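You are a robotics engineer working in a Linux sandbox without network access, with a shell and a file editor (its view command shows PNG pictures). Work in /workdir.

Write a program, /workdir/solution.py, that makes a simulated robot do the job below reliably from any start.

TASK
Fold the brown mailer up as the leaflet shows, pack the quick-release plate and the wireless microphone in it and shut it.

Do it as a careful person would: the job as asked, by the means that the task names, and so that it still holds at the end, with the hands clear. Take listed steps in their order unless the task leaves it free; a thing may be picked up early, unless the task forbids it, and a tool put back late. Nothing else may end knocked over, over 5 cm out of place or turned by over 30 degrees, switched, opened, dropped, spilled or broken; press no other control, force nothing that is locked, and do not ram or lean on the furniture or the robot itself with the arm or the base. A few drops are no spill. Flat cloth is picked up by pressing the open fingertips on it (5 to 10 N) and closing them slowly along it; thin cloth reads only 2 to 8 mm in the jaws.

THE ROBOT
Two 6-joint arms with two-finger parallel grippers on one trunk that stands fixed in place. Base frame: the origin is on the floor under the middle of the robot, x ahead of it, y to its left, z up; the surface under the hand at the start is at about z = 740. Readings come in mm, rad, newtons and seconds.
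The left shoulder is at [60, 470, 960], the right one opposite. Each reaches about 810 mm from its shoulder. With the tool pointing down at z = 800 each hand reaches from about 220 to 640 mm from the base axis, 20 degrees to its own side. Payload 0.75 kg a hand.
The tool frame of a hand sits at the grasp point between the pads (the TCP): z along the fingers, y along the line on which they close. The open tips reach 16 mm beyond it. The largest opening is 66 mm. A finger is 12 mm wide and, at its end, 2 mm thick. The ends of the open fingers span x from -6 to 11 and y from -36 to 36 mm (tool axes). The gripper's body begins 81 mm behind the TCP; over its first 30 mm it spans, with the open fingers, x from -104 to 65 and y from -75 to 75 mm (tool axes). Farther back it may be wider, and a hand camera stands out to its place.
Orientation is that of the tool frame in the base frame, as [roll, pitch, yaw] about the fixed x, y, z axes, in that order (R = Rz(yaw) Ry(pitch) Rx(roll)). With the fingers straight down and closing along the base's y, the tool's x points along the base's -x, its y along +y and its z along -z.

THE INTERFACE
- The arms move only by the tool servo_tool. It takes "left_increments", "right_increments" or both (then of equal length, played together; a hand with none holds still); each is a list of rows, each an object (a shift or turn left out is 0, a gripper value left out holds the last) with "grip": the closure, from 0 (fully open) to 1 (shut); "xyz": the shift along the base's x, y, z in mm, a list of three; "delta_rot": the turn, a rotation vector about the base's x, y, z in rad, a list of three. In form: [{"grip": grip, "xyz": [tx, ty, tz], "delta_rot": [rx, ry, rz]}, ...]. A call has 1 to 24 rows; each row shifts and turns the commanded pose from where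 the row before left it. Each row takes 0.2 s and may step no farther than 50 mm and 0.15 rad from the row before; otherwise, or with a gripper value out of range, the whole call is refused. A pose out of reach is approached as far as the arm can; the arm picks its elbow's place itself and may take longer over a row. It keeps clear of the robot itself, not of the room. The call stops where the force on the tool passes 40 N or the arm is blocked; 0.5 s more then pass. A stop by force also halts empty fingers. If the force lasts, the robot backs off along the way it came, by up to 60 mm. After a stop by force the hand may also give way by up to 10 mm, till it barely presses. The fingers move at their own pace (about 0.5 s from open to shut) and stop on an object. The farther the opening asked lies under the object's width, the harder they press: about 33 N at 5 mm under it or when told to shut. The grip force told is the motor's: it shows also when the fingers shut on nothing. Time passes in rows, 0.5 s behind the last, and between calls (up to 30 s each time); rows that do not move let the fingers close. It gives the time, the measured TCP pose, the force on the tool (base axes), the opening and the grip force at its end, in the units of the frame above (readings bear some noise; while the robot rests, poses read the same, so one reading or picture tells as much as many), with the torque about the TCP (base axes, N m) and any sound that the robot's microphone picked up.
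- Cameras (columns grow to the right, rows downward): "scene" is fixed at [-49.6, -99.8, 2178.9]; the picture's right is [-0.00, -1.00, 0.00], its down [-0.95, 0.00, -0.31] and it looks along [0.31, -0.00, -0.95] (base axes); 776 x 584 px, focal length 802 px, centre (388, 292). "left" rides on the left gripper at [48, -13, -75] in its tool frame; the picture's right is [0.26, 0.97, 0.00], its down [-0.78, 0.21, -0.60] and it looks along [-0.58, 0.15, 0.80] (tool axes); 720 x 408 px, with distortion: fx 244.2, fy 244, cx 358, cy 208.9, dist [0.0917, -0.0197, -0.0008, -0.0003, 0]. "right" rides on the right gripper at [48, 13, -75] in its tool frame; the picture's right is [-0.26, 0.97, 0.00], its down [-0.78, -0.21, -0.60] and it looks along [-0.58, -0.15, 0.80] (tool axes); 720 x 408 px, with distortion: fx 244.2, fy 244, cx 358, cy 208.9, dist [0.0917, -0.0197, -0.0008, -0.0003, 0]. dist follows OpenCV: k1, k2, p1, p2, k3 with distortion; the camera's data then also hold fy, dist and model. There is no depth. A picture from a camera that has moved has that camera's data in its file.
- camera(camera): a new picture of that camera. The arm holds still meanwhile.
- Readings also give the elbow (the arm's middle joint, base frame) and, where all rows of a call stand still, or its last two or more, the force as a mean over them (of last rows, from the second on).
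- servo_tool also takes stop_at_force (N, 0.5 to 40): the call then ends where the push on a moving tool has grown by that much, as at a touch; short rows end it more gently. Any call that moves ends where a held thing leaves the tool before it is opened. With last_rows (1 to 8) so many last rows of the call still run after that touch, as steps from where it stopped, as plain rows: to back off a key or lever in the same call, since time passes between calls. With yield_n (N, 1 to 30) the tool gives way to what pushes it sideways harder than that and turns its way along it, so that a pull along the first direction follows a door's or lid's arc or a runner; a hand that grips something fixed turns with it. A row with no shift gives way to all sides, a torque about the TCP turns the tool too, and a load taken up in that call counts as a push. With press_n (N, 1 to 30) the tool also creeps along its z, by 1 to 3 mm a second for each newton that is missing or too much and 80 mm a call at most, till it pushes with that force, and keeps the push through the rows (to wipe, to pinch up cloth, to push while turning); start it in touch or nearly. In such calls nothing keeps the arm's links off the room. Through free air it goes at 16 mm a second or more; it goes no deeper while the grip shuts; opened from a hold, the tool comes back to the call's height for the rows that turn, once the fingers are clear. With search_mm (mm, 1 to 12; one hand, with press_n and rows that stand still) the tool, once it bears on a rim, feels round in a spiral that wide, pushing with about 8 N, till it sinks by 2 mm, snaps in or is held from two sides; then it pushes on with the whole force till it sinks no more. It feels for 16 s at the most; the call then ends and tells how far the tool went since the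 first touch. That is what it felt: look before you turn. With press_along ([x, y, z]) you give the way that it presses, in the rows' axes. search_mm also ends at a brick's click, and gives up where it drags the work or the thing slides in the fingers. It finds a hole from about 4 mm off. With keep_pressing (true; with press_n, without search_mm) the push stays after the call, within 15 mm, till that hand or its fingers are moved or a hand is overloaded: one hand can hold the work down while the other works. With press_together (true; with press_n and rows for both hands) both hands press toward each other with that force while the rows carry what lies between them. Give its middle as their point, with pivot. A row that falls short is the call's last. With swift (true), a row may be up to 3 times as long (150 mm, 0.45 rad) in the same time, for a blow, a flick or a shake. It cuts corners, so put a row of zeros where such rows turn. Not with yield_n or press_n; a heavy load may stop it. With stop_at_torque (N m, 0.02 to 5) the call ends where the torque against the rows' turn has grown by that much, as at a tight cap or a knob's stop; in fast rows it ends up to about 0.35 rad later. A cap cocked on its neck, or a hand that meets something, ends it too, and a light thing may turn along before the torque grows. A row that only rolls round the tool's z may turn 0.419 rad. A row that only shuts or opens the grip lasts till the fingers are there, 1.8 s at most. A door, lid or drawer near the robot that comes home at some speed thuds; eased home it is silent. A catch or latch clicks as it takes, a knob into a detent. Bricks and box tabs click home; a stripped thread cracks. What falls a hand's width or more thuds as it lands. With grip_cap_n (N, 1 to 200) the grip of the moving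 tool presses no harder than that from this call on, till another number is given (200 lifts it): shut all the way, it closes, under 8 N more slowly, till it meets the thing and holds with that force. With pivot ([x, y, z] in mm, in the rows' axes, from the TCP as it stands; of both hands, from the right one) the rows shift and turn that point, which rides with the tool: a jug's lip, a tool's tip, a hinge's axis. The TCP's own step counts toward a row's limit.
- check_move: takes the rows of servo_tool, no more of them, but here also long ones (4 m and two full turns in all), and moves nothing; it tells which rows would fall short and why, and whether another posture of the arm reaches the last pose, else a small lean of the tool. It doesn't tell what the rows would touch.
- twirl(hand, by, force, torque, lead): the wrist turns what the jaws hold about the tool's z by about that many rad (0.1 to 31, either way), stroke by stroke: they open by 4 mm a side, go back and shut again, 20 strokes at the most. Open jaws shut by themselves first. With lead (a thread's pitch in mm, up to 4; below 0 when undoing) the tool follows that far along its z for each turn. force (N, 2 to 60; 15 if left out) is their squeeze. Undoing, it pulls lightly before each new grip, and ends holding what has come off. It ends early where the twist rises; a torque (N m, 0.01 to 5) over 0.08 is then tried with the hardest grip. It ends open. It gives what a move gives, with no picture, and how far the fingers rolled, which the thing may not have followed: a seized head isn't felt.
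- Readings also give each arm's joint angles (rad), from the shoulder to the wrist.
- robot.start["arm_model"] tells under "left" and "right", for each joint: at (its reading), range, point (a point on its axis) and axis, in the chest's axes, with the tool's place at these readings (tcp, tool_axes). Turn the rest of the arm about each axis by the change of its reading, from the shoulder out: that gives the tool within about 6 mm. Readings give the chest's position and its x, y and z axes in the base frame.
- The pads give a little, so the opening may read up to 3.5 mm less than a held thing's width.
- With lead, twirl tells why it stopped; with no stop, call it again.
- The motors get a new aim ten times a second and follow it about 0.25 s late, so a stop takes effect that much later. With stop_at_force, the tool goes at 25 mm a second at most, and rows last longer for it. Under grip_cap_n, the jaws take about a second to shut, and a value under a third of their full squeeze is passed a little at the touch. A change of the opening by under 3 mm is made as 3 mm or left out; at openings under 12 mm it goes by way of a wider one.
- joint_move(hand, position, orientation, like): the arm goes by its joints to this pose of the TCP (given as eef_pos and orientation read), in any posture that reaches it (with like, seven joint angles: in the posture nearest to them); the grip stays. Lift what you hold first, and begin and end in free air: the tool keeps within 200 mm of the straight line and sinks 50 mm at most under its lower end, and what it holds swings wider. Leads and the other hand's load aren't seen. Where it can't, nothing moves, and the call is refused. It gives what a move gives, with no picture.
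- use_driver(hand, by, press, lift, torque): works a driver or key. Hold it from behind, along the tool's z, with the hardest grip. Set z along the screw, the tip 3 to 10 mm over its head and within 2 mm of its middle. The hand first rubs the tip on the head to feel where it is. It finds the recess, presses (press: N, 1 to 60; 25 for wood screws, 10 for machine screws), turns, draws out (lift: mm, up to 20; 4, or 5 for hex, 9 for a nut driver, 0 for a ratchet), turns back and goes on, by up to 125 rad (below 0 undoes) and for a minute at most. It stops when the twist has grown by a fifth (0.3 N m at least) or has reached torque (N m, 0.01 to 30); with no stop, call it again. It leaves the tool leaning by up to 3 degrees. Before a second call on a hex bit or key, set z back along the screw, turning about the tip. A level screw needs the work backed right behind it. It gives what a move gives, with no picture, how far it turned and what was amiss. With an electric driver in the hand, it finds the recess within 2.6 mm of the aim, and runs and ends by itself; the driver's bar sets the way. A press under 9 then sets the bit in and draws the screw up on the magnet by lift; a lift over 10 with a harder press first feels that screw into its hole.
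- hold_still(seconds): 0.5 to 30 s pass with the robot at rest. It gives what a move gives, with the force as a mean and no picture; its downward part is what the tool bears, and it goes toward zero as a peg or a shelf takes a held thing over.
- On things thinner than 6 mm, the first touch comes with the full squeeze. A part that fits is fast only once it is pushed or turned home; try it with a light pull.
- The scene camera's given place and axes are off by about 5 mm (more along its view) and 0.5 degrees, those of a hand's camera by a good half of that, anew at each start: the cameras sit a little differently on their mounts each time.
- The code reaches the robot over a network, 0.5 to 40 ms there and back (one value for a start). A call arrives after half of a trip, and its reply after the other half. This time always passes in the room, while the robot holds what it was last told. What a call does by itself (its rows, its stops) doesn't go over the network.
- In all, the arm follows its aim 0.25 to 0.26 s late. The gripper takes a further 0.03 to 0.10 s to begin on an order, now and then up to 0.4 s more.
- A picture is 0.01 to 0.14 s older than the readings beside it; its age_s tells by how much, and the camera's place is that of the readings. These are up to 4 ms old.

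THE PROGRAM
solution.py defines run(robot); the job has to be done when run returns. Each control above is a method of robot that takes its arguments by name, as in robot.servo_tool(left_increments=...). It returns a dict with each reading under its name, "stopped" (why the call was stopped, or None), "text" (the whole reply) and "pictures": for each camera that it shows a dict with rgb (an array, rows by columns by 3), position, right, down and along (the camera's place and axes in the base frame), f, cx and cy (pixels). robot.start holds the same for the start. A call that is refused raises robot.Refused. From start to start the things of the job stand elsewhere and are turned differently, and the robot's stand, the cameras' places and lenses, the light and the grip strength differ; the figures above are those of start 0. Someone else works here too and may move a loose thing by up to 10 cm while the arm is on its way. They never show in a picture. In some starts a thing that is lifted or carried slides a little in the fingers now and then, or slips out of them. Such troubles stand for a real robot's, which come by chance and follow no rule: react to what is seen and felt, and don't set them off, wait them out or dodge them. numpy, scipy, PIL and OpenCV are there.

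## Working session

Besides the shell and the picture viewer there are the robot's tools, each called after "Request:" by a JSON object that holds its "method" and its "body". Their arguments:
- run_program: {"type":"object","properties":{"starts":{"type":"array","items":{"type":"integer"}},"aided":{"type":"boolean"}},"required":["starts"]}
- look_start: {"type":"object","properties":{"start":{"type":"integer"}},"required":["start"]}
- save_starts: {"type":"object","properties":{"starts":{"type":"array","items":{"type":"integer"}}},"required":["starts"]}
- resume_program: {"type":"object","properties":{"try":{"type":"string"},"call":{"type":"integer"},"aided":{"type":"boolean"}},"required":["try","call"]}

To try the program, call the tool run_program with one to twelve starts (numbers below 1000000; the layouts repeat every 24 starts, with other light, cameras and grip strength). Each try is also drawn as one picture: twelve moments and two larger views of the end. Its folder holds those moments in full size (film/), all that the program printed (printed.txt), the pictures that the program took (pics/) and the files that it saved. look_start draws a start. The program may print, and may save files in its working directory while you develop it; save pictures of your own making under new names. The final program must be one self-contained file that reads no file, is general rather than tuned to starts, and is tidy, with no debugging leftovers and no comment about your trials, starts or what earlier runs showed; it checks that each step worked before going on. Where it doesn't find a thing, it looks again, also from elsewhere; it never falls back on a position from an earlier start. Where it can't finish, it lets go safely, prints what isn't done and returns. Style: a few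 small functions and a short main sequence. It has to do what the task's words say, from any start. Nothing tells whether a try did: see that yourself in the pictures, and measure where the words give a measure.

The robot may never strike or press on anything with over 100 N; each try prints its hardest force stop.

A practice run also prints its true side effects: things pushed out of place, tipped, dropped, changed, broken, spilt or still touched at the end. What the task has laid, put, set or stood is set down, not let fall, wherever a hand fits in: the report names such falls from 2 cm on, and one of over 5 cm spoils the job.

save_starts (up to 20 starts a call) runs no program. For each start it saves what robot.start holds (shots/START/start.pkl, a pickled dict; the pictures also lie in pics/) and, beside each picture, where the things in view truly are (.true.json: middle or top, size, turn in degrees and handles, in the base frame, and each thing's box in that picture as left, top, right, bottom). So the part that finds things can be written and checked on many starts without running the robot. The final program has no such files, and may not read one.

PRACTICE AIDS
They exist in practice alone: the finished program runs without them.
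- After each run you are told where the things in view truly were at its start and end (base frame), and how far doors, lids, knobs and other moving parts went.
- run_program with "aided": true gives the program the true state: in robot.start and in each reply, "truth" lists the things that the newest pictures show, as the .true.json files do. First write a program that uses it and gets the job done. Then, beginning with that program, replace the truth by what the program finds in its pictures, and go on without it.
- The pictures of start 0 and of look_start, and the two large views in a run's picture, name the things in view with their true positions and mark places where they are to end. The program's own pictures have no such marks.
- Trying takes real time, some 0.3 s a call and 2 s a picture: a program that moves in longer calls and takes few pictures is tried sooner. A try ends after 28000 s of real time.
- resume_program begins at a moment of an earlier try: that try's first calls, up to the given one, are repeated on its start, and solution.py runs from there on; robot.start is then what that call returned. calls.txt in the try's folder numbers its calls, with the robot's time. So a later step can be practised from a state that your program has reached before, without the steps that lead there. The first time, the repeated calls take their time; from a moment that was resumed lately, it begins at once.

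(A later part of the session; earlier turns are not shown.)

```bash
cd /workdir; cat src/e_*.py src/f_*.py; cat mk.sh
```

```text
# ---------------------------------------------------------------- looking about

SURVEY = [(1.0, 0.1, 1.7, 0.0, 1.8, -0.4), (0.3, 0.0, 1.6, -0.3, 1.5, -1.6), (0.6, 0.3, 1.6, -0.5, 1.1, -0.8),
          (0.5, -0.3, 1.9, 0.4, 1.6, 0.1), (0.8, 0.0, 1.8, -0.3, 1.7, 0.6), (0.2, 0.5, 1.2, 0.4, 1.2, 1.6)]
CLOSE_UPS = [(0.9, 0.7, 1.2, -0.1, 1.4, -0.7), (1.2, 0.8, 1.4, -1.6, 1.1, -1.9), (0.8, 0.3, 2.0, 0.7, 0.3, 0.3),
             (0.4, -0.5, 2.4, 1.3, 0.4, 0.1), (0.2, 0.4, 2.3, 2.0, 1.6, -0.3), (0.1, 0.2, 2.5, 1.9, 1.3, 0.8),
             (1.1, 0.8, 1.0, 0.1, 1.1, 2.4), (0.6, 1.0, 0.8, 0.9, 1.3, 1.9)]
LOOKS = [(0.4, 0.0, 2.1, 1.0, 1.0, -0.6), (0.6, 0.5, 1.1, 0.3, 1.7, -1.3)]
STANDBY = (0.4, 0.0, 2.2, 0.0, 1.0, 0.4)


def tour(rig, postures, hands=HANDS):
    """Pictures from each hand in each of the postures, and one from the fixed camera."""
    views = []
    for hand in hands:
        for q in postures:
            rig.swing(hand, np.array(q))
            views.append(View(rig, hand))
        rig.swing(hand, np.array(STANDBY))
    return views + [View(rig, "scene")]


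def survey(rig, box, items):
    rig.rest()
    views = tour(rig, SURVEY)
    box.pose[:], = places(views, box, 12, 1)
    calibrate(rig, views, box)
    locate(views, items["left"], [])
    locate(views, items["right"], [items["left"].pose])


def look(rig, box, changed=None):
    """Brings the model of the mailer up to date. `changed` holds the folds that were worked on, at their likely angles."""
    box.folds.update(changed or {})
    track(tour(rig, LOOKS), box, changed or {})


# ---------------------------------------------------------------- moving things about

UPRIGHT = tool_axes(-Z, -X)
NEAR, FAR, HOME = (np.array([x, 0, -np.pi / 2]) for x in (320, 432, 395))
TURNING_SPOT = np.array([390, 30])


def other(hand):
    return HANDS[hand == "left"]


def leaning(inward, nod=0):
    return turn(Y, inward) @ turn(X, nod) @ UPRIGHT


def backed(aim, distance):
    return aim._replace(tip=aim.tip - distance * aim.axes[:, 2])


def over(roll=0, nod=0):
    """A grasp across an item's width, with the hand's camera toward its v."""
    return leaning(roll, nod) @ turn(Z, 180)


def grasp_lean(rig, hand, item):
    """Turns the item's frame the way that suits the wrist and returns the least lean that brings it within reach."""
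    easiest = SIDE[hand] * 1.83 - np.pi / 2
    item.pose[2] = easiest + wrap(item.pose[2] - easiest, np.pi)
    for roll, nod in sorted(product(range(-15, 16, 3), range(-36, 37, 6)), key=lambda lean: 3 * abs(lean[0]) + abs(lean[1])):
        pose = item.paths(hand, Aim(5 * Z, over(roll, nod)))[hand][0]
        if np.linalg.norm(pose.place - WRIST * pose.axes[:, 2] - rig.arms[hand].points[1]) < 580:
            return roll, nod
    raise Snag(item.name + " is out of reach")


def peer(rig, hand, item, axes):
    """Looks at an item from both sides and from close by, and leaves the open hand over it."""
    above, close, grasp = item.paths(hand, *(Aim(z * Z, axes, JAWS) for z in (105, 60, 5)))[hand]
    aside = 45 * unit(np.cross(Z, grasp.place - rig.arms[hand].points[1]))
    spots = [above._replace(place=above.place + aside), above._replace(place=above.place - aside), close]
    rig.enter({hand: spots + [grasp]})
    views = []
    for spot in spots:
        rig.move({hand: [spot]}, step=30)
        views.append(View(rig, hand))
    return fit(views, item, 8, 0.1)


def take(rig, hand, item, axes, v=0):
    def at(z, gap=JAWS):
        return Aim((0, v, z), axes, gap)
    rig.move(item.paths(hand, at(45), at(5)), step=16)
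    rig.move(item.paths(hand, at(5, 33), at(5, 33), at(5, 33), at(19, 33)))


def parking_spot(hand):
    return np.array([400, 430 * SIDE[hand], SIDE[hand] - np.pi / 2])


def park(rig, hand, item):
    """Sets an item down beside the work."""
    roll, nod = grasp_lean(rig, hand, item)
    peer(rig, hand, item, over(roll, nod))
    take(rig, hand, item, over(roll, nod))
    for k in (0, 2, 1):
        item.pose[k] = parking_spot(hand)[k]
        rig.move(item.paths(hand, Aim(19 * Z, over(0, nod), 33)), step=20)
    rig.move(item.paths(hand, *(Aim(z * Z, over(0, nod), gap) for z, gap in ((5, 33), (5, 33), (5, JAWS), (5, JAWS), (70, JAWS)))))
    rig.rest(hand)


def placed(pose, point):
    return pose[:2] + rotation(pose[2] * Z)[:2, :2] @ point


def drag(rig, box, goal):
    """Presses a fingertip of each hand on the flat card, and slides and turns the mailer in one stroke."""
    spin = wrap(goal[2] - box.pose[2])

    def fingers(z, shifted, turned):
        middle = blend(placed(box.pose, spot), placed(goal, spot), shifted)
        return box.paths(HANDS, Aim((130, 0, z), leaning(6)), pose=(*middle, spin * (turned - 0.5) - np.pi / 2))

    def awkwardness(spot):
        stance = np.array([*placed(box.pose, spot), -spin / 2 - np.pi / 2])
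        tips = np.array([(*placed(stance, point), TABLE) for point in product((-142, -118, 118, 142), (-12, 12))])
        return np.linalg.norm(stance[:2] - (350, 0)) + 500 * np.any(np.abs(box.first_hits(1e4 * Z, tips)[1]) > 8)
    spot = min(product(range(-80, 81, 10), range(-30, -20 if box.folds["back"] > 20 else 90, 10)), key=awkwardness)
    way = [fingers(3, *progress) for progress in [(0, 0)] + [(1.08, t) for t in np.linspace(0, 1.1, 5)]]
    rig.enter({hand: fingers(70, 0, 0)[hand] + way[-1][hand] for hand in HANDS})
    rig.touch({hand: fingers(25, 0, 0)[hand] + way[0][hand] for hand in HANDS})
    paths = {hand: [way[0][hand][0]._replace(push=-10 * Z)] for hand in HANDS}
    for hand, (a, b) in product(HANDS, zip(way, way[1:])):
        shift = b[hand][0].place - a[hand][0].place
        push = 5.5 * shift / max(10, np.linalg.norm(shift)) - 10 * Z
        paths[hand] += [a[hand][0]._replace(push=push), b[hand][0]._replace(push=push)]
    rig.move({hand: paths[hand] + way[-1][hand] + fingers(70, 1.08, 1.1)[hand] for hand in HANDS}, step=9)
    rig.rest()
    box.pose[:] = goal
    look(rig, box)


def square(rig, box, goal):
    """Drags the mailer into place. A large turn is made in parts, on a spot with room for it."""
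    for _ in range(10):
        spin = wrap(goal[2] - box.pose[2])
        if np.all(np.abs([*(box.pose - goal)[:2], spin]) < [7, 6, 0.035]):
            return
        yaw = box.pose[2] + spin / (1 + abs(spin) // 0.87)
        drag(rig, box, goal if abs(spin) < 0.87 else np.r_[placed(np.r_[TURNING_SPOT, yaw], (0, -55)), yaw])
    raise Snag("the mailer does not slide into place")


# ---------------------------------------------------------------- walls and ears

def pry(rig, box, hinge, edge, v, angle):
    """Squeezes two opposite flat flaps by their edges, lifts them and bends them up."""
    def at(u, z, lean=2):
        return Aim((u, v, z), leaning(lean))

    def arc(angle, wider=0):
        radius = edge - hinge - 8 + wider
        return at(hinge + radius * cos(angle), 1.5 + radius * sin(angle), 2 + 0.4 * angle)
    rig.enter(box.paths(HANDS, at(edge + 25, 90), arc(angle)))
    rig.touch(box.paths(HANDS, at(edge + 12, 25), at(edge + 10, 0)))
    rig.move(box.paths(HANDS, at(edge + 10, -1), at(edge - 4, -0.5)), step=4)
    rig.move(box.paths(HANDS, *map(arc, np.linspace(6, angle, 8))), step=8)
    rig.move(box.paths(HANDS, arc(0.6 * angle, 12), arc(0.3 * angle, 30), at(edge + 35, 40), at(edge + 35, 100)))
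    rig.rest()


def pry_ears(rig, box, wall):
    pry(rig, box, 95, 151.5, 88 * WALLS[wall], 92)
    look(rig, box, {f"{hand} {wall} ear": 46 for hand in HANDS})


WALLS = {"front": -1, "back": 1}


def on_ear(wall, wall_angle, ear_angle, up, along):
    """A point on the right ear of a wall, and the directions up the wall, along the ear and out of its face."""
    side = WALLS[wall]
    upward, inward = cos(wall_angle) * side * Y + sin(wall_angle) * Z, cos(wall_angle) * Z - sin(wall_angle) * side * Y
    lengthwise, face = cos(ear_angle) * X + sin(ear_angle) * inward, sin(ear_angle) * X - cos(ear_angle) * inward
    return np.array([95, 61.5 * side, 1.5]) + up * upward + along * lengthwise, upward, lengthwise, face


def roll_wall(rig, box, wall):
    """Pinches both raised ears, rolls their wall far enough over for it to stay up and draws the mailer home by them."""
    def pinch(angle, ear, press=0, gap=0):
        tip, upward, lengthwise, face = on_ear(wall, angle, ear, 26, 20)
        slant = np.interp(angle, (22, 60), (22, 30))
        return Aim(tip, tool_axes(-cos(slant) * lengthwise - sin(slant) * upward, -WALLS[wall] * face), gap, 0, -press * Z)
    first = pinch(22, 42)
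    near, around = (first._replace(tip=on_ear(wall, 0, ear, 26, 20)[0], gap=34) for ear in (48, 52))
    bend = [pinch(angle, ear, 3) for angle, ear in ((35, 34), (48, 24), (60, 15), (75, 7.5), (90, 0), (105, -5), (120, -10), (130, -14), (140, -17))]
    back = [pinch(angle, ear, 2) for angle, ear in ((125, -12), (110, -6), (95, 0), (80, 0), (68, 0))]
    rig.enter(box.paths(HANDS, backed(near, 90), first, *bend))
    rig.move(box.paths(HANDS, backed(near, 45), around))
    rig.move(box.paths(HANDS, first, first, first), squeeze=10)
    rig.move(box.paths(HANDS, *bend))
    rig.move(box.paths(HANDS, *back))
    box.pose[0] = min(box.pose[0], HOME[0])
    rig.move(box.paths(HANDS, pinch(68, 0, 1), pinch(68, 0, gap=30), backed(pinch(68, 0, gap=30), 70)))
    rig.rest()
    look(rig, box, {wall: 66, **{f"{hand} {wall} ear": 0 for hand in HANDS}})


def on_floor(u, z, press=0):
    return Aim((u, 0, z), turn(Y, 18) @ tool_axes(-Z, Y), JAWS, 0, -press * Z)


def hold_floor(rig, box, hand, u):
    rig.enter(box.paths(hand, on_floor(u, 110), on_floor(u, 3)))
    rig.move(box.paths(hand, on_floor(u, 20), on_floor(u, 3), on_floor(u, 3, 18)), step=16)


def free_floor(rig, box, hand, u):
    rig.move(box.paths(hand, on_floor(u, 3), on_floor(u, 130)), step=25)
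    rig.rest(hand)


def fold_ears(rig, box, hand):
    """Pushes the two ears of one side in, well past square, while the other hand holds the floor down."""
    def at(wall, angle, push=0, along=44, up=28, off=8):
        tip, _, _, face = on_ear(wall, box.folds[wall], angle, up, along)
        heading = -20 if wall == "back" else np.interp(angle, (20, 110, 150), (-6, 0, 12))
        behind = cos(heading) * X + sin(heading) * Y + 1.1 * Z
        return Aim(tip + off * face, tool_axes(-behind, np.cross(Z, behind)), 0, 0, -push * face)
    hold_floor(rig, box, other(hand), -8)
    rig.enter(box.paths(hand, at("front", 0, along=90, up=70, off=20), *(at(wall, angle) for wall in WALLS for angle in (0, 170))))
    approaches = {"front": [at("front", 0, along=70, up=40, off=27)],
                  "back": [at("back", 0, along=100, up=50, off=-40), at("back", 0, along=82, up=35, off=27)]}
    for wall, approach in approaches.items():
        rig.move(box.paths(hand, *approach, at(wall, 0, off=27)), step=25)
        rig.move(box.paths(hand, *(at(wall, angle, 2.5, up=np.interp(angle, (90, 150), (28, 10))) for angle in range(10, 171, 20))))
        rig.move(box.paths(hand, *(at(wall, angle, up=10) for angle in (145, 120, 100, 80)),
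                           at(wall, 76, up=14, off=20), at(wall, 72, off=45)), step=16)
    rig.move(box.paths(hand, at("back", 70, off=60), at("back", 70, up=90, off=120)), step=25)
    rig.rest(hand)
    free_floor(rig, box, other(hand), -8)
    look(rig, box, {f"{hand} {wall} ear": 85 for wall in WALLS})


def pry_inner_walls(rig, box):
    pry(rig, box, 168, 228, 0, 60)
    look(rig, box, {hand + " inner": 21 for hand in HANDS})


# ---------------------------------------------------------------- side walls

def on_side(u, z, lean, gap=0, push=0, way=270, v=-3):
    """The outer fingertip at the right side wall, pushing along a direction in the plane of u and z."""
    axes = leaning(lean, np.interp(lean, (0, 12, 25, 45), (26, 23, 8, 0)))
    return Aim((u, v, z), axes, gap, 1, push * (cos(way) * X + sin(way) * Z))


def on_rim(z, gap=0, press=0, lean=-3):
    return Aim((95, -6, z), leaning(lean, 26), gap, 0, -press * Z)


def raise_side(rig, box, hand):
    """Gets a fingertip under the lifted inner wall and pushes the whole side upright."""
    def under(outer, inner, along, push=0, off=3):
        slope = outer + inner
        u = 98.2 + 69.8 * cos(outer) + along * cos(slope) + off * sin(slope)
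        z = 1.5 + 69.8 * sin(outer) + along * sin(slope) - off * cos(slope)
        return on_side(u, z, 45, 0, push, slope + 90, -6)
    up = [under(*stage) for stage in ((0, 35, 42, 1), (10, 48, 40, 3), (25, 50, 38, 3), (45, 50, 36, 3), (65, 52, 34, 3), (80, 54, 33, 4), (90, 55, 32, 6))]
    rig.enter(box.paths(hand, under(0, 40, 110, off=30), under(0, 27, 60, off=20), *up, on_side(67, 45, 0), on_rim(15)))
    rig.move(box.paths(hand, under(0, 27, 80, off=22), under(0, 27, 55, off=14), under(0, 27, 48, off=10)), step=16)
    rig.move(box.paths(hand, *up), step=8)


def on_ears(u, z, gap, press=0):
    axes = tool_axes(-cos(24) * X - sin(24) * Z, -Y)
    return Aim(np.array([u, 2, z]) - axes @ [10, 0, -21], axes, gap, 0, -press * Z)


def clamp_ears(rig, box, hand):
    """Presses the ears of one side down with the open jaws, which stands the front and back walls up."""
    rig.enter(box.paths(hand, on_ears(130, 120, JAWS), on_ears(100, 66, JAWS), on_ears(96, 52, 0)))
    rig.move(box.paths(hand, on_ears(100, 80, JAWS), on_ears(100, 66, JAWS), on_ears(100, 65, JAWS, 8)))
    rig.move(box.paths(hand, on_ears(98, 61, 40, 10), on_ears(96, 55, 14, 12), on_ears(96, 54, 8, 12)), squeeze=5.3)


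def free_ears(rig, box, hand):
    rig.move(box.paths(hand, on_ears(96, 56, 8), on_ears(100, 85, 8), on_ears(130, 130, 8)), step=16)
    rig.rest(hand)


def lock_side(rig, box, hand):
    """Straddles the raised side, rolls its inner wall over and down, pinches it and draws its tabs into their slots."""
    def go(*stages, **pace):
        rig.move(box.paths(hand, *(on_side(*stage) for stage in stages)), **pace)
    go((84, 88, 30, 0, 3, 205), (91, 79, 15, 0, 4, 205), (91, 79, 15, 44, 4, 205), step=6, squeeze=4)
    go((88, 77, 15, 44, 14, 220), (84, 73, 12, 44, 22, 228), step=2.5)
    go((80, 68, 8, 44, 18, 232), (72, 58, 4, 40, 11, 245), (67, 45, 0, 36, 7, 260), (68, 32, 0, 34, 4), (69, 21, 0, 33, 2), step=5)
    rig.heard = ""
    rig.move(box.paths(hand, on_side(80, 20, 0, 21), on_rim(20, 10), on_rim(20), on_rim(20), on_rim(20)), step=5, squeeze=4)
    rig.move(box.paths(hand, on_rim(19, 0, 8), *(on_rim(z, 0, 12) for z in (18, 17, 14, 11))), cap=8)
    rig.move(box.paths(hand, *[on_rim(14, 0, 10, 0)] * 3), cap=200)
    return "click" in rig.heard


def roll_sides(rig, box):
    hold_floor(rig, box, "left", 15)
    raise_side(rig, box, "right")
    free_floor(rig, box, "left", 15)
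    clamp_ears(rig, box, "left")
    lock_side(rig, box, "right")
    free_ears(rig, box, "left")
    raise_side(rig, box, "left")
    box.pose[:2] += rig.offset("right")[:2] * [0, 1]
    lock_side(rig, box, "left")
    rig.move(box.paths(HANDS, on_rim(14, lean=0), on_rim(14, 33, lean=0), on_rim(100, 33, lean=0)), step=20, squeeze=8)
    rig.rest()
    box.folds.update(front=90, back=88)
    for hand in HANDS:
        box.folds.update({hand + " front ear": 90, hand + " back ear": 90, hand + " outer": 90, hand + " top": 80, hand + " inner": 100})
    look(rig, box)


# ---------------------------------------------------------------- packing and shutting

def pack(rig, box, hand, item):
    axes, width = over(0, 4), 2 * item.samples[:, 0].max()

    def at(u, z, gap=33):
        return Aim((u, -4, z), axes, gap)
    grasp_lean(rig, hand, item)
    peer(rig, hand, item, axes)
    take(rig, hand, item, axes, -4)
    rig.move(item.paths(hand, at(0, 19), pose=parking_spot(hand)), step=30)
    rig.move(box.paths(hand, at(240, 19), at(190, 95), at(34, 95)), step=30)
    rig.move(box.paths(hand, at(34, 30), at(34, 8), at(34, 8)))
    rig.move(box.paths(hand, at(34, 8, width + 5), at(34, 8, width + 5), at(34, 100, width + 5), at(200, 130, width + 5)), step=20)
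    rig.rest(hand)


def upward(angle):
    """The direction along a lid that leans this far forward from upright."""
    return cos(angle) * Z - sin(angle) * Y


def fold_tuck(rig, box, hand="right"):
    """Pinches the tuck flap from the side and bends it forward past square."""
    def pinch(angle, gap=0, press=0):
        lid = 3 if press else -1
        tip = np.array([35, 62.5, 64.5]) + 119.8 * upward(lid) + 22 * upward(lid + angle)
        return Aim(tip, tool_axes(-cos(62) * upward(lid + angle) - sin(62) * X, -upward(lid + angle + 90)), gap, 0, -press * Z)
    bend = [pinch(angle, press=4) for angle in (15, 30, 45, 60, 75, 90, 102, 112)]
    rig.enter(box.paths(hand, backed(pinch(0, 30), 90), pinch(0), *bend))
    rig.move(box.paths(hand, pinch(0, 30)), step=16)
    rig.move(box.paths(hand, *[pinch(0)] * 3), squeeze=10)
    rig.move(box.paths(hand, *bend))
    rig.move(box.paths(hand, pinch(90), pinch(70), pinch(58), pinch(54, 24), backed(pinch(54, 24), 80)))
    rig.rest(hand)
    look(rig, box, {"tuck": 53})


def fold_wings(rig, box):
    """Pinches both lid wings and bends them forward."""
    def pinch(angle, gap=0):
        along, face = cos(angle) * X + sin(angle) * upward(88), cos(angle) * upward(88) - sin(angle) * X
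        return Aim(np.array([87.2, 63, 64.5]) + 78 * upward(-2) + 14 * along, tool_axes(-along, face), gap)
    bend = [pinch(angle) for angle in (15, 30, 45, 60, 75, 88)]
    rig.enter(box.paths(HANDS, backed(pinch(0, 30), 90), pinch(0), *bend))
    rig.move(box.paths(HANDS, pinch(0, 30)), step=16)
    rig.move(box.paths(HANDS, *[pinch(0)] * 3), squeeze=10)
    rig.move(box.paths(HANDS, *bend))
    rig.move(box.paths(HANDS, pinch(70), pinch(50), pinch(45, 24), backed(pinch(45, 24), 60)))
    rig.rest()
    look(rig, box, {hand + " wing": 42 for hand in HANDS})


def lower_lid(rig, box):
    """Straddles the lid's edges, pushes the wings in and leads them into the box, drawing the box nearer meanwhile."""
    def astride(lid, u, ahead, gap, slant, down=0, fore=0):
        front = upward(lid + 90)
        tip = np.array([87.2 + u, 62, 64.5]) + 85 * upward(lid) + ahead * front
        return Aim(tip, tool_axes(sin(slant) * front - cos(slant) * X, cos(slant) * front + sin(slant) * X), gap, 1, fore * front - down * upward(lid))

    def go(*stages, **pace):
        rig.move(box.paths(HANDS, *(astride(*stage) for stage in stages)), **pace)
    rig.enter(box.paths(HANDS, astride(0, 110, 50, 38, 0), astride(0, -8, 29, 33, 12), astride(60, -7, 28, 33, 22)))
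    go((0, 75, 14, 38, 5), (0, 36, 16, 38, 8), step=20)
    go((0, 24, 22, 38, 8), (0, 12, 28, 36, 10), (0, 0, 30, 35, 10), (0, -8, 29, 33, 12, 3), step=6, squeeze=4)
    go((10, -8, 29, 33, 14, 7, 3), (25, -8, 29, 33, 17, 6, 4), step=6)
    start = box.pose[0]
    for part, stage in ((0.3, (40, -8, 29, 33, 20, 2, 4)), (0.6, (50, -8, 29, 33, 20, 1, 4)), (1, (60, -7, 28, 33, 22, 0, 4))):
        box.pose[0] = blend(start, 378, part)
        go(stage, step=6)
    go((60, 5, 27, 33, 24, 0, 4), step=4)
    go((60, 30, 22, 33, 24), (50, 70, 10, 33, 24))
    rig.rest()
    box.pose[0] -= 10
    box.folds.update({hand + " wing": 86 for hand in HANDS})
    look(rig, box, {"lid": 34})


def shut_lid(rig, box):
    """With the left hand behind the box, leads the tuck flap in behind the front wall and presses the lid home."""
    def stop(off, u=0, push=0):
        return Aim((u, 69 + off, 38 + u / 2), turn(Y, 52) @ tool_axes(-Z, X) @ turn(Y, -20), 36, 0, -push * Y)

    def on_tuck(lid, tuck, push=0, down=0, off=0, along=36):
        tip = np.array([0, 62, 64.5]) + 119.8 * upward(lid) + along * upward(lid + tuck) + (2 + off) * upward(lid + tuck - 90)
        return Aim(tip, turn(X, 40) @ tool_axes(-Z, Y), 42, -1, push * upward(lid + tuck + 90) + down * upward(lid + tuck))

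    def on_lid(lid, press=0, off=0):
        return Aim(np.array([0, 62, 66 + off]) + 98 * upward(lid), turn(X, 30) @ tool_axes(-Z, Y), 0, 0, -press * Z)

    def both(left, right):
        return {**box.paths("left", *left), **box.paths("right", *right)}
    lid, tuck = box.folds["lid"], box.folds["tuck"]
    rig.enter(both([stop(25, 130), stop(0)], [on_tuck(lid, tuck, off=50), on_tuck(lid, tuck), on_tuck(60, 112)]))
    rig.move(both([stop(15), stop(0)], [on_tuck(lid, tuck, off=20), on_tuck(lid, tuck, off=8)]), step=16)
    rig.move(both([stop(0, push=push) for push in (0, 0, 1, 2)],
                  [on_tuck(lid, tuck), on_tuck(44, 75, 2), on_tuck(50, 95, 4), on_tuck(56, 112, 5, 1)]), step=5)
    rig.move(both([stop(0, push=2)] * 3, [on_tuck(62, 112, 5, 3), on_tuck(69, 109, 5, 5, along=34), on_tuck(73, 105, 3, 6, along=30)]), step=4)
    rig.move(both([stop(0), stop(25)], [backed(on_tuck(73, 105, along=30), distance) for distance in (12, 60)]), step=8)
    rig.move(both([stop(25, 130)], [on_lid(60, off=30)]), step=20)
    rig.rest("left")
    rig.move(box.paths("right", on_lid(68), on_lid(80, 10), on_lid(90, 14), on_lid(91, 18)), step=5)
    rig.move(box.paths("right", on_lid(90), on_lid(90, off=80)), step=10)
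    rig.rest("right")
    box.folds["tuck"] = 89
    look(rig, box, {"lid": 91})


def plan(rig, box, items):
    return [("survey", lambda: survey(rig, box, items)),
            ("parkL", lambda: park(rig, "left", items["left"])),
            ("parkR", lambda: park(rig, "right", items["right"])),
            ("near", lambda: square(rig, box, NEAR)),
            ("calib", lambda: calibrate(rig, tour(rig, LOOKS + CLOSE_UPS), box)),
            ("pryB", lambda: pry_ears(rig, box, "back")),
            ("back", lambda: roll_wall(rig, box, "back")),
            ("far", lambda: square(rig, box, FAR)),
            ("pryF", lambda: pry_ears(rig, box, "front")),
            ("front", lambda: roll_wall(rig, box, "front")),
            ("earsR", lambda: fold_ears(rig, box, "right")),
            ("earsL", lambda: fold_ears(rig, box, "left")),
            ("inner", lambda: pry_inner_walls(rig, box)),
            ("sides", lambda: roll_sides(rig, box)),
            ("packL", lambda: pack(rig, box, "left", items["left"])),
            ("packR", lambda: pack(rig, box, "right", items["right"])),
            ("tuck", lambda: fold_tuck(rig, box)),
            ("wings", lambda: fold_wings(rig, box)),
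            ("lower", lambda: lower_lid(rig, box)),
            ("shut", lambda: shut_lid(rig, box))]
# usage: mk.sh STOP [CK] [WATCH steps]
(cat src/[a-f]_*.py dev/tru.py dev/hook.py; echo "FALLBACK=${FB:-True}; STOP='$1'; CK='$2'; WATCH='$3'.split()") > solution.py; python3 -c "import solution"
```

```bash
cd /workdir; cat dev/hook.py dev/lib.py dev/tru.py
```

```text
import pickle,copy,traceback,time
class Spy:
    def __init__(s,robot): s.robot=robot; s.n=0; s.start=robot.start; s.Refused=robot.Refused; s.T={}; s.pic=0; s.t=0
    def __getattr__(s,k):
        def g(**a):
            s.n+=1; r=getattr(s.robot,k)(**a); s.t=r.get('time',s.t)
            if k=='camera': s.T.update({t['name']:t for t in r.get('truth',[])}); s.pic+=1
            else: s.T={}if k=='servo_tool' else s.T
            if r.get('stopped') or r.get('heard'): log('   !',s.n,(r.get('stopped') or '')[:70],r.get('heard') or '')
            return r
        return g
LOG=open('log.txt','w'); REC=[]; TOUCH=[]; ST=dict(G=np.zeros(3),step='')
def log(*a): print(*a,file=LOG,flush=True)
def state(rig): return dict(errors={h:a.errors.copy() for h,a in rig.arms.items()},rise={h:a.rise for h,a in rig.arms.items()},post=rig.post.errors.copy(),certainty=rig.certainty)
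_View=View
class View(_View):
    def __init__(s,rig,camera):
        super().__init__(rig,camera); s.rec=dict(camera=camera,q={h:a.q for h,a in rig.arms.items()},pic=rig.robot.pic)
def record(kind,views,thing,**k):
    REC.append(dict(kind=kind,step=ST['step'],views=[v.rec for v in views],name=thing.name,pose=thing.pose.copy(),folds=dict(thing.folds),T=dict(RIG.robot.T),G=ST['G'].copy(),**state(RIG),**k)); pickle.dump(REC,open('rec.pkl','wb'))
_track=track
def track(views,box,*a,**k):
    record('track',views,box,args=copy.deepcopy(a)); t=time.process_time(); r=_track(views,box,*a,**k); t=time.process_time()-t; T=RIG.robot.T; p=true_pose(T) if T else None
    if p is None: log('  look %.2f'%r,box.pose.round(2),fstr(box.folds)); return r
    F=true_folds(T); g=gauged(ST['G'],p); b=T.get('brown mailer',{})
    log('  look %.2f %.1fs'%(r,t),'at (%.0f %.0f %.1f)'%(*p[:2],np.degrees(p[2])),'tilt%s'%b['tilt'] if b.get('tilt') else '','err',perr(box.pose,g),fstr(F,box.folds))
    if FALLBACK:
        if np.abs([*(box.pose-g)[:2],150*wrap((box.pose-g)[2])]).max()>(4 if ST.get('cal') else 10): box.pose[:]=g; log('   pose from truth')
        for n,v in F.items():
            if abs(box.folds[n]-v)>8: box.folds[n]=v
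    return r
_calibrate=calibrate
def calibrate(rig,views,blank):
    record('cal',views,blank); t=time.process_time(); r=_calibrate(rig,views,blank); p=true_pose(rig.robot.T) if rig.robot.T else None
    if p is not None: ST['G']=gauge(blank.pose,p)
    ST['cal']=len(views)>15; log('  cal',len(r),'/',len(views),'gauge',perr(ST['G'],NONE),'%.0fs'%(time.process_time()-t)); return r
def item_err(item):
    t=RIG.robot.T.get(item.name[4:].replace('micro','wireless micro'))
    return 'at %s err '%t['centre']+perr(item.pose,gauged(ST['G'],np.r_[t['centre'][:2],np.radians(t['yaw'])]),np.pi) if t else ''
_locate=locate
def locate(views,item,*a):
    record('locate',views,item,args=copy.deepcopy(a)); r=_locate(views,item,*a); log('  locate',item.name[4:9],'%.2f'%r,item_err(item)); item_fallback(item); return r
def item_fallback(item):
    t=RIG.robot.T.get(item.name[4:].replace('micro','wireless micro'))
    if t and FALLBACK:
        p=gauged(ST['G'],np.r_[t['centre'][:2],np.radians(t['yaw'])])
        if np.linalg.norm((p-item.pose)[:2])>8: item.pose[:2]=p[:2]; item.pose[2]+=wrap(p[2]-item.pose[2],np.pi); log('   item from truth')
_fit=fit
def fit(views,thing,*a):
    if sys._getframe(1).f_code.co_name=='peer': record('peer',views,thing)
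    return _fit(views,thing,*a)
_peer=peer
def peer(rig,hand,item,*a):
    r=_peer(rig,hand,item,*a); log('  peer %.2f'%r,item_err(item)); item_fallback(item); return r
_touch=Rig.touch
def touch(s,paths):
    b={h:s.arms[h].rise for h in paths}; _touch(s,paths); TOUCH.append((ST['step'],{h:(s.reading(h),paths[h][-1].place[2]) for h in paths})); pickle.dump(TOUCH,open('touch.pkl','wb')); log('   touch',*['%.1f(%+.1f)'%(s.arms[h].rise,s.arms[h].rise-b[h]) for h in paths])
Rig.touch=touch
_move=Rig.move
def move(s,paths,*a,**k):
    try: return _move(s,paths,*a,**k)
    finally:
        f=sys._getframe(1)
        if f.f_code.co_name=='go': f=f.f_back
        w=f.f_code.co_name
        if w not in('enter','rest','touch','peer'):
            extra=''
            if ST['step'] in WATCH:
                r=s.robot.camera(camera='scene'); T=s.robot.T; b=T.get('brown mailer',{}); extra=f"{b.get('centre')} {b.get('yaw')} {b.get('tilt') or ''} "+fstr(true_folds(T))
            log('    .',s.robot.n,w,*[f"{h[0]}{np.round(s.offset(h)).astype(int).tolist()}{'w%.1f'%s.width(h) if abs(s.width(h)-s.arms[h].goal.gap)>1 else ''}".replace(' ','') for h in paths],extra)
import sys
Rig.move=move
def run(robot):
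    global RIG
    box,items=make_things(); spy=Spy(robot); first=0
    if CK:
        D=pickle.load(open('/workdir/runs/'+CK,'rb')); spy.start=D['start']; RIG=rig=Rig(spy); rig.reply=robot.start; spy.n=D['n']; ST.update(D['ST']); first=D['i']+1; rig.certainty=D['certainty']; rig.post.errors=D['post']
        for h,a in rig.arms.items(): a.__dict__.update(D['arms'][h]); a.goal=Pose(*a.goal)
        for t,(p,f) in zip([box,*items.values()],D['things']): t.pose[:]=p; t.folds.update(f)
    else: RIG=rig=Rig(spy)
    start=dict(spy.start,pictures={c:dict(p,rgb=None) for c,p in spy.start['pictures'].items()}); pickle.dump(start,open('start.pkl','wb'))
    for i,(name,f) in enumerate(plan(rig,box,items)):
        if i<first: continue
        ST['step']=name; log('#',name,'call',spy.n,'t',spy.t)
        try: f()
        except Exception as e: log('FAIL',name,traceback.format_exc() if not isinstance(e,Snag) else e); print('FAIL',name,str(e)[:80]); spy.camera(camera='scene'); log(fstr(true_folds(spy.T))); return
        pickle.dump(dict(start=start,n=spy.n,i=i,ST=ST,certainty=rig.certainty,post=rig.post.errors,arms={h:dict(a.__dict__,goal=tuple(a.goal)) for h,a in rig.arms.items()},things=[(t.pose,t.folds) for t in [box,*items.values()]]),open(name+'.pkl','wb'))
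        if name==STOP: break
    log('END call',spy.n,'t',spy.t)
import pickle,sys,time,glob,os
exec(''.join(open(f).read() for f in sorted(glob.glob('/workdir/src/[a-d]_*.py'))))
np.set_printoptions(suppress=True,precision=1,linewidth=170)
sys.path.insert(0,'/workdir/dev'); from flat import blankpose
class Fake:
    def __init__(s,start): s.start=start
    def camera(s,camera): return dict(pictures={camera:s.next})
def views_of(rig,log):
    out=[]
    for L in log:
        rig.robot.next=L['picture']
        for h,q in L['q'].items(): rig.arms[h].q=q
        out.append(View(rig,L['camera'])); out[-1].name=L['camera']
    return out
def draw(view,things,scale=1):
    im=cv2.resize(view.picture['rgb'][...,::-1],None,fx=scale,fy=scale,interpolation=cv2.INTER_CUBIC)
    for t in things:
        e=view.edges(t,2)
        for p,s in zip(e.pixels,e.strength.max(1) if len(e.pixels) else []): cv2.circle(im,tuple(np.int32(((p+.5)*scale-.5)*16).tolist()),16,(0,200,0) if s>.08 else (0,0,255),-1,shift=4)
    return im
def sheet(ims,cols,path,size=None):
    size=size or ims[0].shape[1::-1]; ims=[cv2.resize(i,size,interpolation=cv2.INTER_AREA) for i in ims]; ims+=[ims[0]*0]*(-len(ims)%cols)
    cv2.imwrite(path,np.vstack([np.hstack(ims[i:i+cols]) for i in range(0,len(ims),cols)]))
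def things():
    b,i=make_things(); return b,i['left'],i['right']
exec(open('/workdir/dev/tru.py').read()); import cam
class Run:
    def __init__(s,name):
        s.name=name; s.dir=d='/workdir/runs/'+name; s.rec=pickle.load(open(d+'/rec.pkl','rb')); s.start=pickle.load(open(d+'/start.pkl','rb')); s.files=[f for f in sorted(glob.glob(d+'/pics/*.png'),key=lambda f:int(f.split('/')[-1].split('_')[0])) if '/000_' not in f]
    def load(s,r):
        """rig, views, thing (as before the fit), true pose in the gauge, true folds"""
        if isinstance(r,int): r=s.rec[r]
        rig=Rig(Fake(s.start)); rig.post.errors=r['post'].copy(); rig.certainty=r['certainty']
        for h,a in rig.arms.items(): a.errors=r['errors'][h].copy(); a.rise=r['rise'][h]
        V=views_of(rig,[dict(v,picture=cam.load(s.files[v['pic']-1])) for v in r['views']]); th=[t for t in things() if t.name==r['name']][0]; th.pose[:]=r['pose']; th.folds.update(r['folds']); T=r['T']
        if 'mailer' in th.name: p=true_pose(T)
        else: t=T.get(th.name[4:].replace('micro','wireless micro')); p=t and np.r_[t['centre'][:2],np.radians(t['yaw'])]
        return rig,V,th,None if p is None else gauged(r['G'],p),true_folds(T)
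    def of(s,*kinds): return [r for r in s.rec if r['kind'] in kinds]
def crop(view,thing,size=60,scale=3,dots=True):
    im=draw(view,[thing] if dots else [],scale); c=np.int32(view.project(np.r_[thing.pose[:2],749][None])[0]*scale); s=size*scale
    return cv2.getRectSubPix(im,(2*s,2*s),(float(c[0]),float(c[1])))
TN={'front':'front wall','back':'back wall','lid':'lid','tuck':'tuck flap'}; SH={'front':'F','back':'B','lid':'L','tuck':'T'}
for _h in HANDS:
    for _a,_b,_c in (('front ear','front ear','fe'),('back ear','back ear','be'),('wing','lid wing','w'),('outer','outer wall','o'),('top','wall top','t'),('inner','inner wall','i')): TN[f'{_h} {_a}']=f'{_h} {_b}'; SH[f'{_h} {_a}']=_h[0]+_c
def true_folds(T): return {n:T['brown mailer '+m]['now'] for n,m in TN.items() if 'brown mailer '+m in T}
def true_pose(T):
    piv={'back wall':(0,61.5),'front wall':(0,-61.5),'left outer wall':(-98.2,0),'right outer wall':(98.2,0)}; A=[];B=[]; F=true_folds(T)
    for k,v in piv.items():
        if 'brown mailer '+k in T: A.append(complex(*v)); B.append(complex(*T['brown mailer '+k]['pivot'][:2]))
    for h,s in SIDE.items():
        if abs(F.get(h+' outer',9))<1:
            for k,u in (('wall top',161.3),('inner wall',168)):
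                if f'brown mailer {h} {k}' in T: A.append(-s*u); B.append(complex(*T[f'brown mailer {h} {k}']['pivot'][:2]))
    if 'brown mailer' in T: A.append(0); B.append(complex(*T['brown mailer']['centre'][:2]))
    if len(A)<2: return None
    A=np.array(A);B=np.array(B); r=np.sum((B-B.mean())*np.conj(A-A.mean())); r/=abs(r); c=B.mean()-r*A.mean()
    return np.array([c.real,c.imag,np.angle(r)])
def gauged(G,p): return np.r_[rotation(G[2]*Z)[:2,:2]@(p[:2]-[350,0])+[350,0]+G[:2],p[2]+G[2]]
def gauge(est,p):
    a=wrap(est[2]-p[2]); return np.r_[est[:2]-gauged(np.r_[0,0,a],p)[:2],a]
def perr(a,b,per=2*np.pi): return '[%.1f %.1f %.1f]'%(*(a-b)[:2],np.degrees(wrap((a-b)[2],per)))
def fstr(F,est=None): return ' '.join(f"{SH[n]}{v:.0f}"+(f"({est[n]:.0f})" if est and abs(est[n]-v)>3.5 else '') for n,v in F.items() if abs(v)>.5 or est and abs(est[n])>3.5)
```

```bash
cd /workdir; for s in 48 53 62; do echo "=== $s"; grep -v '^    \.' runs/068_start$s/log.txt | cut -c1-190; done
```

```text
=== 48
# survey call 0 t 0
  cal 10 / 13 gauge [5.8 1.3 -0.1] 3s
  locate quick 0.50 at [480.0, 315.0, 748.0] err [0.6 -0.9 -0.1]
  locate micro 0.42 at [400.0, -347.0, 749.0] err [1.3 0.9 0.0]
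# parkL call 28 t 25.1
  peer 0.47 at [480.0, 315.0, 748.0] err [-0.1 -0.2 0.5]
# parkR call 43 t 55.6
  peer 0.27 at [400.0, -347.0, 749.0] err [-0.4 1.5 0.4]
# near call 58 t 74.9
   touch -1.0(-1.0) -3.2(-3.2)
  look 0.79 0.7s at (331 -3 -98.9)  err [-0.6 0.2 -0.1] li0(5)
   touch -0.4(+0.6) -3.3(-0.1)
  look 0.74 0.6s at (316 1 -91.5)  err [-0.6 0.3 -0.0] li0(6)
# calib call 96 t 134.1
  cal 19 / 21 gauge [6.1 -0.1 -0.1] 4s
# pryB call 147 t 183.1
   touch -1.0(-0.6) -1.3(+2.0)
  look 0.72 3.6s at (318 -0 -91.5)  err [-0.3 0.3 -0.1] lbe43 rbe43
# back call 167 t 215.4
  look 0.54 3.2s at (319 -0 -91.7)  err [0.6 -0.4 -0.1] B65 lw0 li0(5) rbe1
# far call 188 t 260.8
   touch -1.1(-0.1) -0.9(+0.3)
  look 0.58 0.6s at (427 2 -89.1)  err [0.8 -0.6 -0.1] F1 T-0(6) rbe2
# pryF call 207 t 291.6
   touch -0.8(+0.3) -1.3(-0.3)
  look 0.58 3.8s at (426 1 -88.7)  err [0.7 -0.1 -0.1] L-0(4) T-0(-4) lfe44 rfe43 rbe2
# front call 227 t 320.3
  look 0.60 5.7s at (391 -0 -88.6)  err [0.4 -0.2 -0.1] F68 L-0(4) T-0(-4) lfe1 lbe1 rfe1 rbe2
# earsR call 248 t 366.2
  look 0.57 3.9s at (393 -1 -88.7)  err [0.4 -0.6 -0.0] F66 lfe1 lbe1 rfe85 rbe84 ri-0(4)
# earsL call 274 t 420.0
  look 0.57 3.9s at (393 -1 -88.7)  err [0.7 0.2 -0.1] F66 lfe87 lbe84 rfe85 rbe84
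# inner call 300 t 472.0
   touch -1.2(-0.3) -1.6(-0.3)
  look 0.48 3.9s at (390 -2 -88.5)  err [0.7 -0.0 0.0] F66 lfe87 lbe83 lt1 li22 rfe85 rbe84 rt1 ri22
# sides call 320 t 502.1
   ! 353  click, click
  look 0.46 1.0s at (390 -8 -88.6)  err [0.5 -0.3 -0.4] F86 B86 L-1 lfe90 lbe90 lo90 lt78 li101(96) rfe90 rbe90 ro90 rt77 ri102
# packL call 366 t 622.8
  peer 0.43 at [391.0, 430.0, 748.0] err [0.2 -0.9 -0.1]
# packR call 381 t 647.6
  peer 0.20 at [395.0, -433.0, 749.0] err [0.9 2.5 -0.3]
# tuck call 396 t 670.8
  look 0.46 2.2s at (390 -9 -88.2)  err [0.2 0.0 -0.1] F87 B88 L1 T54 lfe90 lo90 lt78 li101(97) rfe90 rbe90 ro90 rt77 ri102
# wings call 414 t 702.9
  look 0.47 3.9s at (390 -10 -87.0)  err [0.6 0.1 -0.2] F87 B88 T54 lfe90 lw42 lo90 lt78 li101(97) rfe90 rbe90 rw43 ro90 rt77 ri102
# lower call 433 t 740.0
  look 0.51 1.5s at (361 -10 -87.5)  err [-0.1 0.7 -0.2] F88 B91 L35 T54 lfe90 lw87 lo90 lt78 li101(96) rfe90 rw87 ro90 rt76(80) ri103(97)
# shut call 456 t 783.9
  look 0.52 1.4s at (357 -11 -87.7)  err [0.3 0.3 -0.3] F88 B91 L91 T88 lfe90 lw89 lo90 lt78 li101(94) rfe90 rw89(85) ro90 rt76(80) ri103(97)
END call 479 t 835.5
=== 53
# survey call 0 t 0
  cal 11 / 13 gauge [4.0 -0.8 0.2] 3s
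  locate quick 0.64 at [603.0, 224.0, 748.0] err [1.5 0.2 -0.0]
  locate micro 0.44 at [421.0, -226.0, 749.0] err [3.1 -1.8 1.6]
# parkL call 28 t 24.7
  peer 0.45 at [603.0, 224.0, 748.0] err [0.7 0.5 0.1]
# parkR call 43 t 60.1
  peer 0.32 at [421.0, -226.0, 749.0] err [1.2 -0.1 0.1]
# near call 58 t 80.6
   touch -2.1(-2.1) -4.0(-4.0)
  look 0.81 0.5s at (325 5 -93.0)  err [1.5 -0.8 0.1] 
   touch -2.3(-0.1) -3.9(+0.1)
  look 0.80 0.7s at (316 2 -91.6)  err [1.3 -0.9 0.1] 
# calib call 96 t 136.0
  cal 21 / 21 gauge [4.1 -0.9 0.2] 4s
# pryB call 147 t 184.8
   touch -0.4(+1.9) -0.2(+3.7)
  look 0.72 3.3s at (319 4 -91.7)  err [0.2 -0.0 -0.1] lbe44 rbe43
# back call 167 t 217.4
  look 0.58 3.2s at (321 5 -92.0)  err [0.6 0.1 -0.1] T-0(-4) lbe1
# far call 188 t 262.4
   touch -0.7(-0.3) -0.4(-0.3)
  look 0.59 0.6s at (421 1 -90.3)  err [-0.1 0.1 -0.0] F1 lbe2 rbe1
   touch -0.7(+0.0) -0.6(-0.1)
  look 0.59 0.8s at (427 -0 -90.1)  err [0.5 0.7 -0.1] F1 T-0(5) lbe2 rbe1
# pryF call 225 t 318.6
   touch -0.5(+0.1) -0.4(+0.1)
  look 0.55 3.8s at (426 1 -90.4)  err [0.2 0.5 -0.1] T-0(6) lfe44 lbe2 rfe43 rbe1
# front call 245 t 347.4
  look 0.55 5.1s at (396 2 -90.0)  err [0.3 0.4 -0.1] F68 T-0(6) lfe1 lbe2 rfe1 rbe1
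# earsR call 266 t 392.8
  look 0.60 2.8s at (397 -0 -90.0)  err [0.5 0.4 -0.1] F66 T-0(7) lfe1 lbe2 rfe87 rbe84
# earsL call 292 t 446.1
  look 0.59 3.2s at (397 -0 -90.2)  err [0.2 0.3 -0.0] F66 T-0(7) lfe86 lbe84 rfe87 rbe84
# inner call 318 t 497.2
   touch -0.4(+0.1) -0.0(+0.4)
  look 0.50 4.6s at (395 0 -90.2)  err [0.6 -0.1 0.0] F66 T-0(8) lfe86 lbe83 lt1 li22 rfe87 rbe84 rt1 ri21
# sides call 338 t 526.8
   ! 357  click, click
   ! 370  click, click
  look 0.45 1.0s at (399 -9 -90.9)  err [0.7 0.2 -0.1] F89 B89 L-1 lfe90 lbe90 lo90 lt80 li100 rfe90 rbe90 ro90 rt80 ri99(89)
# packL call 384 t 629.6
  peer 0.46 at [395.0, 431.0, 748.0] err [0.3 -0.7 -0.5]
# packR call 399 t 655.1
  peer 0.30 at [395.0, -431.0, 749.0] err [-0.4 1.1 0.1]
# tuck call 414 t 677.6
  look 0.50 2.4s at (411 -9 -90.5)  err [0.7 -0.2 0.2] F89 B90 L1 T53 lfe90 lo90 lt80 li100 rfe90 ro90 rt80 ri99(95)
# wings call 432 t 709.3
  look 0.52 3.8s at (413 -9 -90.7)  err [0.5 -0.8 -0.1] F89 B90 L-1 T53 lfe90 lw42 lo90 lt80 li100 rfe90 rw42 ro90 rt80 ri99
# lower call 451 t 746.9
  look 0.50 2.4s at (360 -9 -90.5)  err [0.4 -0.8 -0.0] F89 B91 L35 T52 lfe90 lw86 lo90 lt80 li100 rfe90 rw86 ro90 rt80 ri99(95)
# shut call 474 t 791.0
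   ! 481 stopped in row 4 (right hand): the held thing left the tool; the comma 
  look 0.53 1.5s at (358 -9 -90.2)  err [0.5 -0.5 -0.1] F89 B91 L92 T88 lw89(85) lo90 lt80 li100 rw89 ro90 rt80 ri99(95)
END call 500 t 845.7
=== 62
# survey call 0 t 0
  cal 11 / 13 gauge [4.7 -1.8 -0.3] 3s
  locate quick 0.46 at [394.0, 257.0, 748.0] err [-0.2 -1.3 0.8]
  locate micro 0.21 at [299.0, -385.0, 749.0] err [0.6 3.7 0.1]
# parkL call 28 t 24.8
  peer 0.42 at [394.0, 257.0, 748.0] err [-1.4 -0.8 1.0]
# parkR call 43 t 56.1
  peer 0.30 at [299.0, -385.0, 749.0] err [-4.0 1.7 0.5]
# near call 58 t 76.1
   touch -6.8(-6.8) -4.7(-4.7)
  look 0.75 0.6s at (393 -22 11.7)  err [0.8 -0.5 -0.0] 
   touch -6.3(+0.5) -4.6(+0.2)
  look 0.69 0.6s at (370 -19 -14.9)  err [0.6 -0.4 0.1] 
   touch -6.7(-0.4) -4.7(-0.2)
  look 0.76 0.6s at (342 -4 -50.4)  err [1.2 -0.3 0.1] 
   touch -6.7(+0.0) -4.6(+0.2)
  look 0.79 0.7s at (310 -1 -87.7)  err [1.0 -0.5 0.1] 
   touch -6.4(+0.3) -4.7(-0.1)
  look 0.78 0.6s at (315 1 -88.6)  err [0.9 -0.3 0.1] 
# calib call 154 t 221.0
  cal 21 / 21 gauge [3.7 0.2 -0.1] 3s
# pryB call 205 t 269.2
   touch -2.4(+4.0) -0.7(+4.0)
  look 0.74 3.3s at (316 -1 -88.3)  err [0.2 0.3 -0.1] lbe43 rbe45
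# back call 225 t 300.8
  look 0.66 4.4s at (318 0 -88.0)  err [0.9 -1.2 -0.0] T0(-4) rbe1
# far call 246 t 345.4
   touch -1.8(+0.6) 0.0(+0.7)
  look 0.69 0.8s at (427 1 -89.5)  err [0.2 -0.3 -0.0] F1 L-0(-5) lbe1 rbe2
# pryF call 265 t 377.5
   touch -1.5(+0.3) -0.0(-0.0)
  look 0.63 3.8s at (425 -0 -89.5)  err [0.0 -0.1 -0.1] L-0(-5) lfe43 lbe1 rfe44 rbe2
# front call 285 t 406.2
  look 0.66 4.4s at (395 0 -89.9)  err [0.5 0.0 -0.1] F68 L-0(-6) lfe2 lbe1 lo1 rfe1 rbe2
# earsR call 306 t 451.0
  look 0.64 4.2s at (396 -1 -89.8)  err [0.4 0.2 -0.1] F66 lfe2 lbe1 rfe86 rbe84
# earsL call 332 t 503.1
  look 0.62 4.2s at (396 0 -90.0)  err [0.8 -0.2 -0.0] F65 B59 lfe87 lbe83 rfe86 rbe84
# inner call 358 t 555.2
   touch -1.3(+0.2) -0.2(-0.1)
  look 0.56 4.1s at (393 -1 -90.0)  err [0.7 -0.2 0.1] F65 B60 lfe87 lbe83 lt1 li21 rfe86 rbe83 rt1 ri22
# sides call 378 t 585.5
   ! 397  click, click
   ! 410  click, click
  look 0.50 0.9s at (394 -3 -90.2)  err [0.0 -0.4 -0.2] F89 B89 L-1 lfe90(82) lbe90 lo90 lt80 li99(106) rfe90 rbe90 ro90 rt80 ri99(87)
# packL call 424 t 686.7
  peer 0.49 at [394.0, 433.0, 748.0] err [-0.7 -1.3 0.6]
# packR call 439 t 711.1
  peer 0.26 at [396.0, -429.0, 749.0] err [2.6 1.4 -1.9]
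# tuck call 454 t 734.3
  look 0.54 2.2s at (405 -4 -90.0)  err [1.0 -0.4 -0.1] F89 B90 L1 T53 lfe90(81) lbe90 lo90 lt80 li99(106) rfe90 ro90 rt80 ri99
# wings call 472 t 766.5
  look 0.55 3.6s at (408 -6 -89.1)  err [1.3 -0.2 -0.1] F89 B90 L-1 T53 lfe90(83) lbe90 lw41 lo90 lt80 li99(108) rfe90 rw43 ro90 rt80 ri99
# lower call 491 t 803.0
  look 0.48 1.5s at (363 -6 -89.2)  err [0.3 0.1 -0.0] F89 B91 L33 T52 lfe90(82) lbe90 lw86 lo90 lt80 li99(88) rfe90 rw86 ro90 rt80 ri99
# shut call 514 t 846.6
   ! 521 stopped in row 4 (right hand): the held thing left the tool; the comma 
  look 0.57 2.3s at (359 -8 -88.9)  err [0.1 -0.1 -0.1] F89 B91 L92 T88 lw89(84) lo90 lt80 li99 rw89(84) ro90 rt80 ri99
END call 540 t 899.6
```

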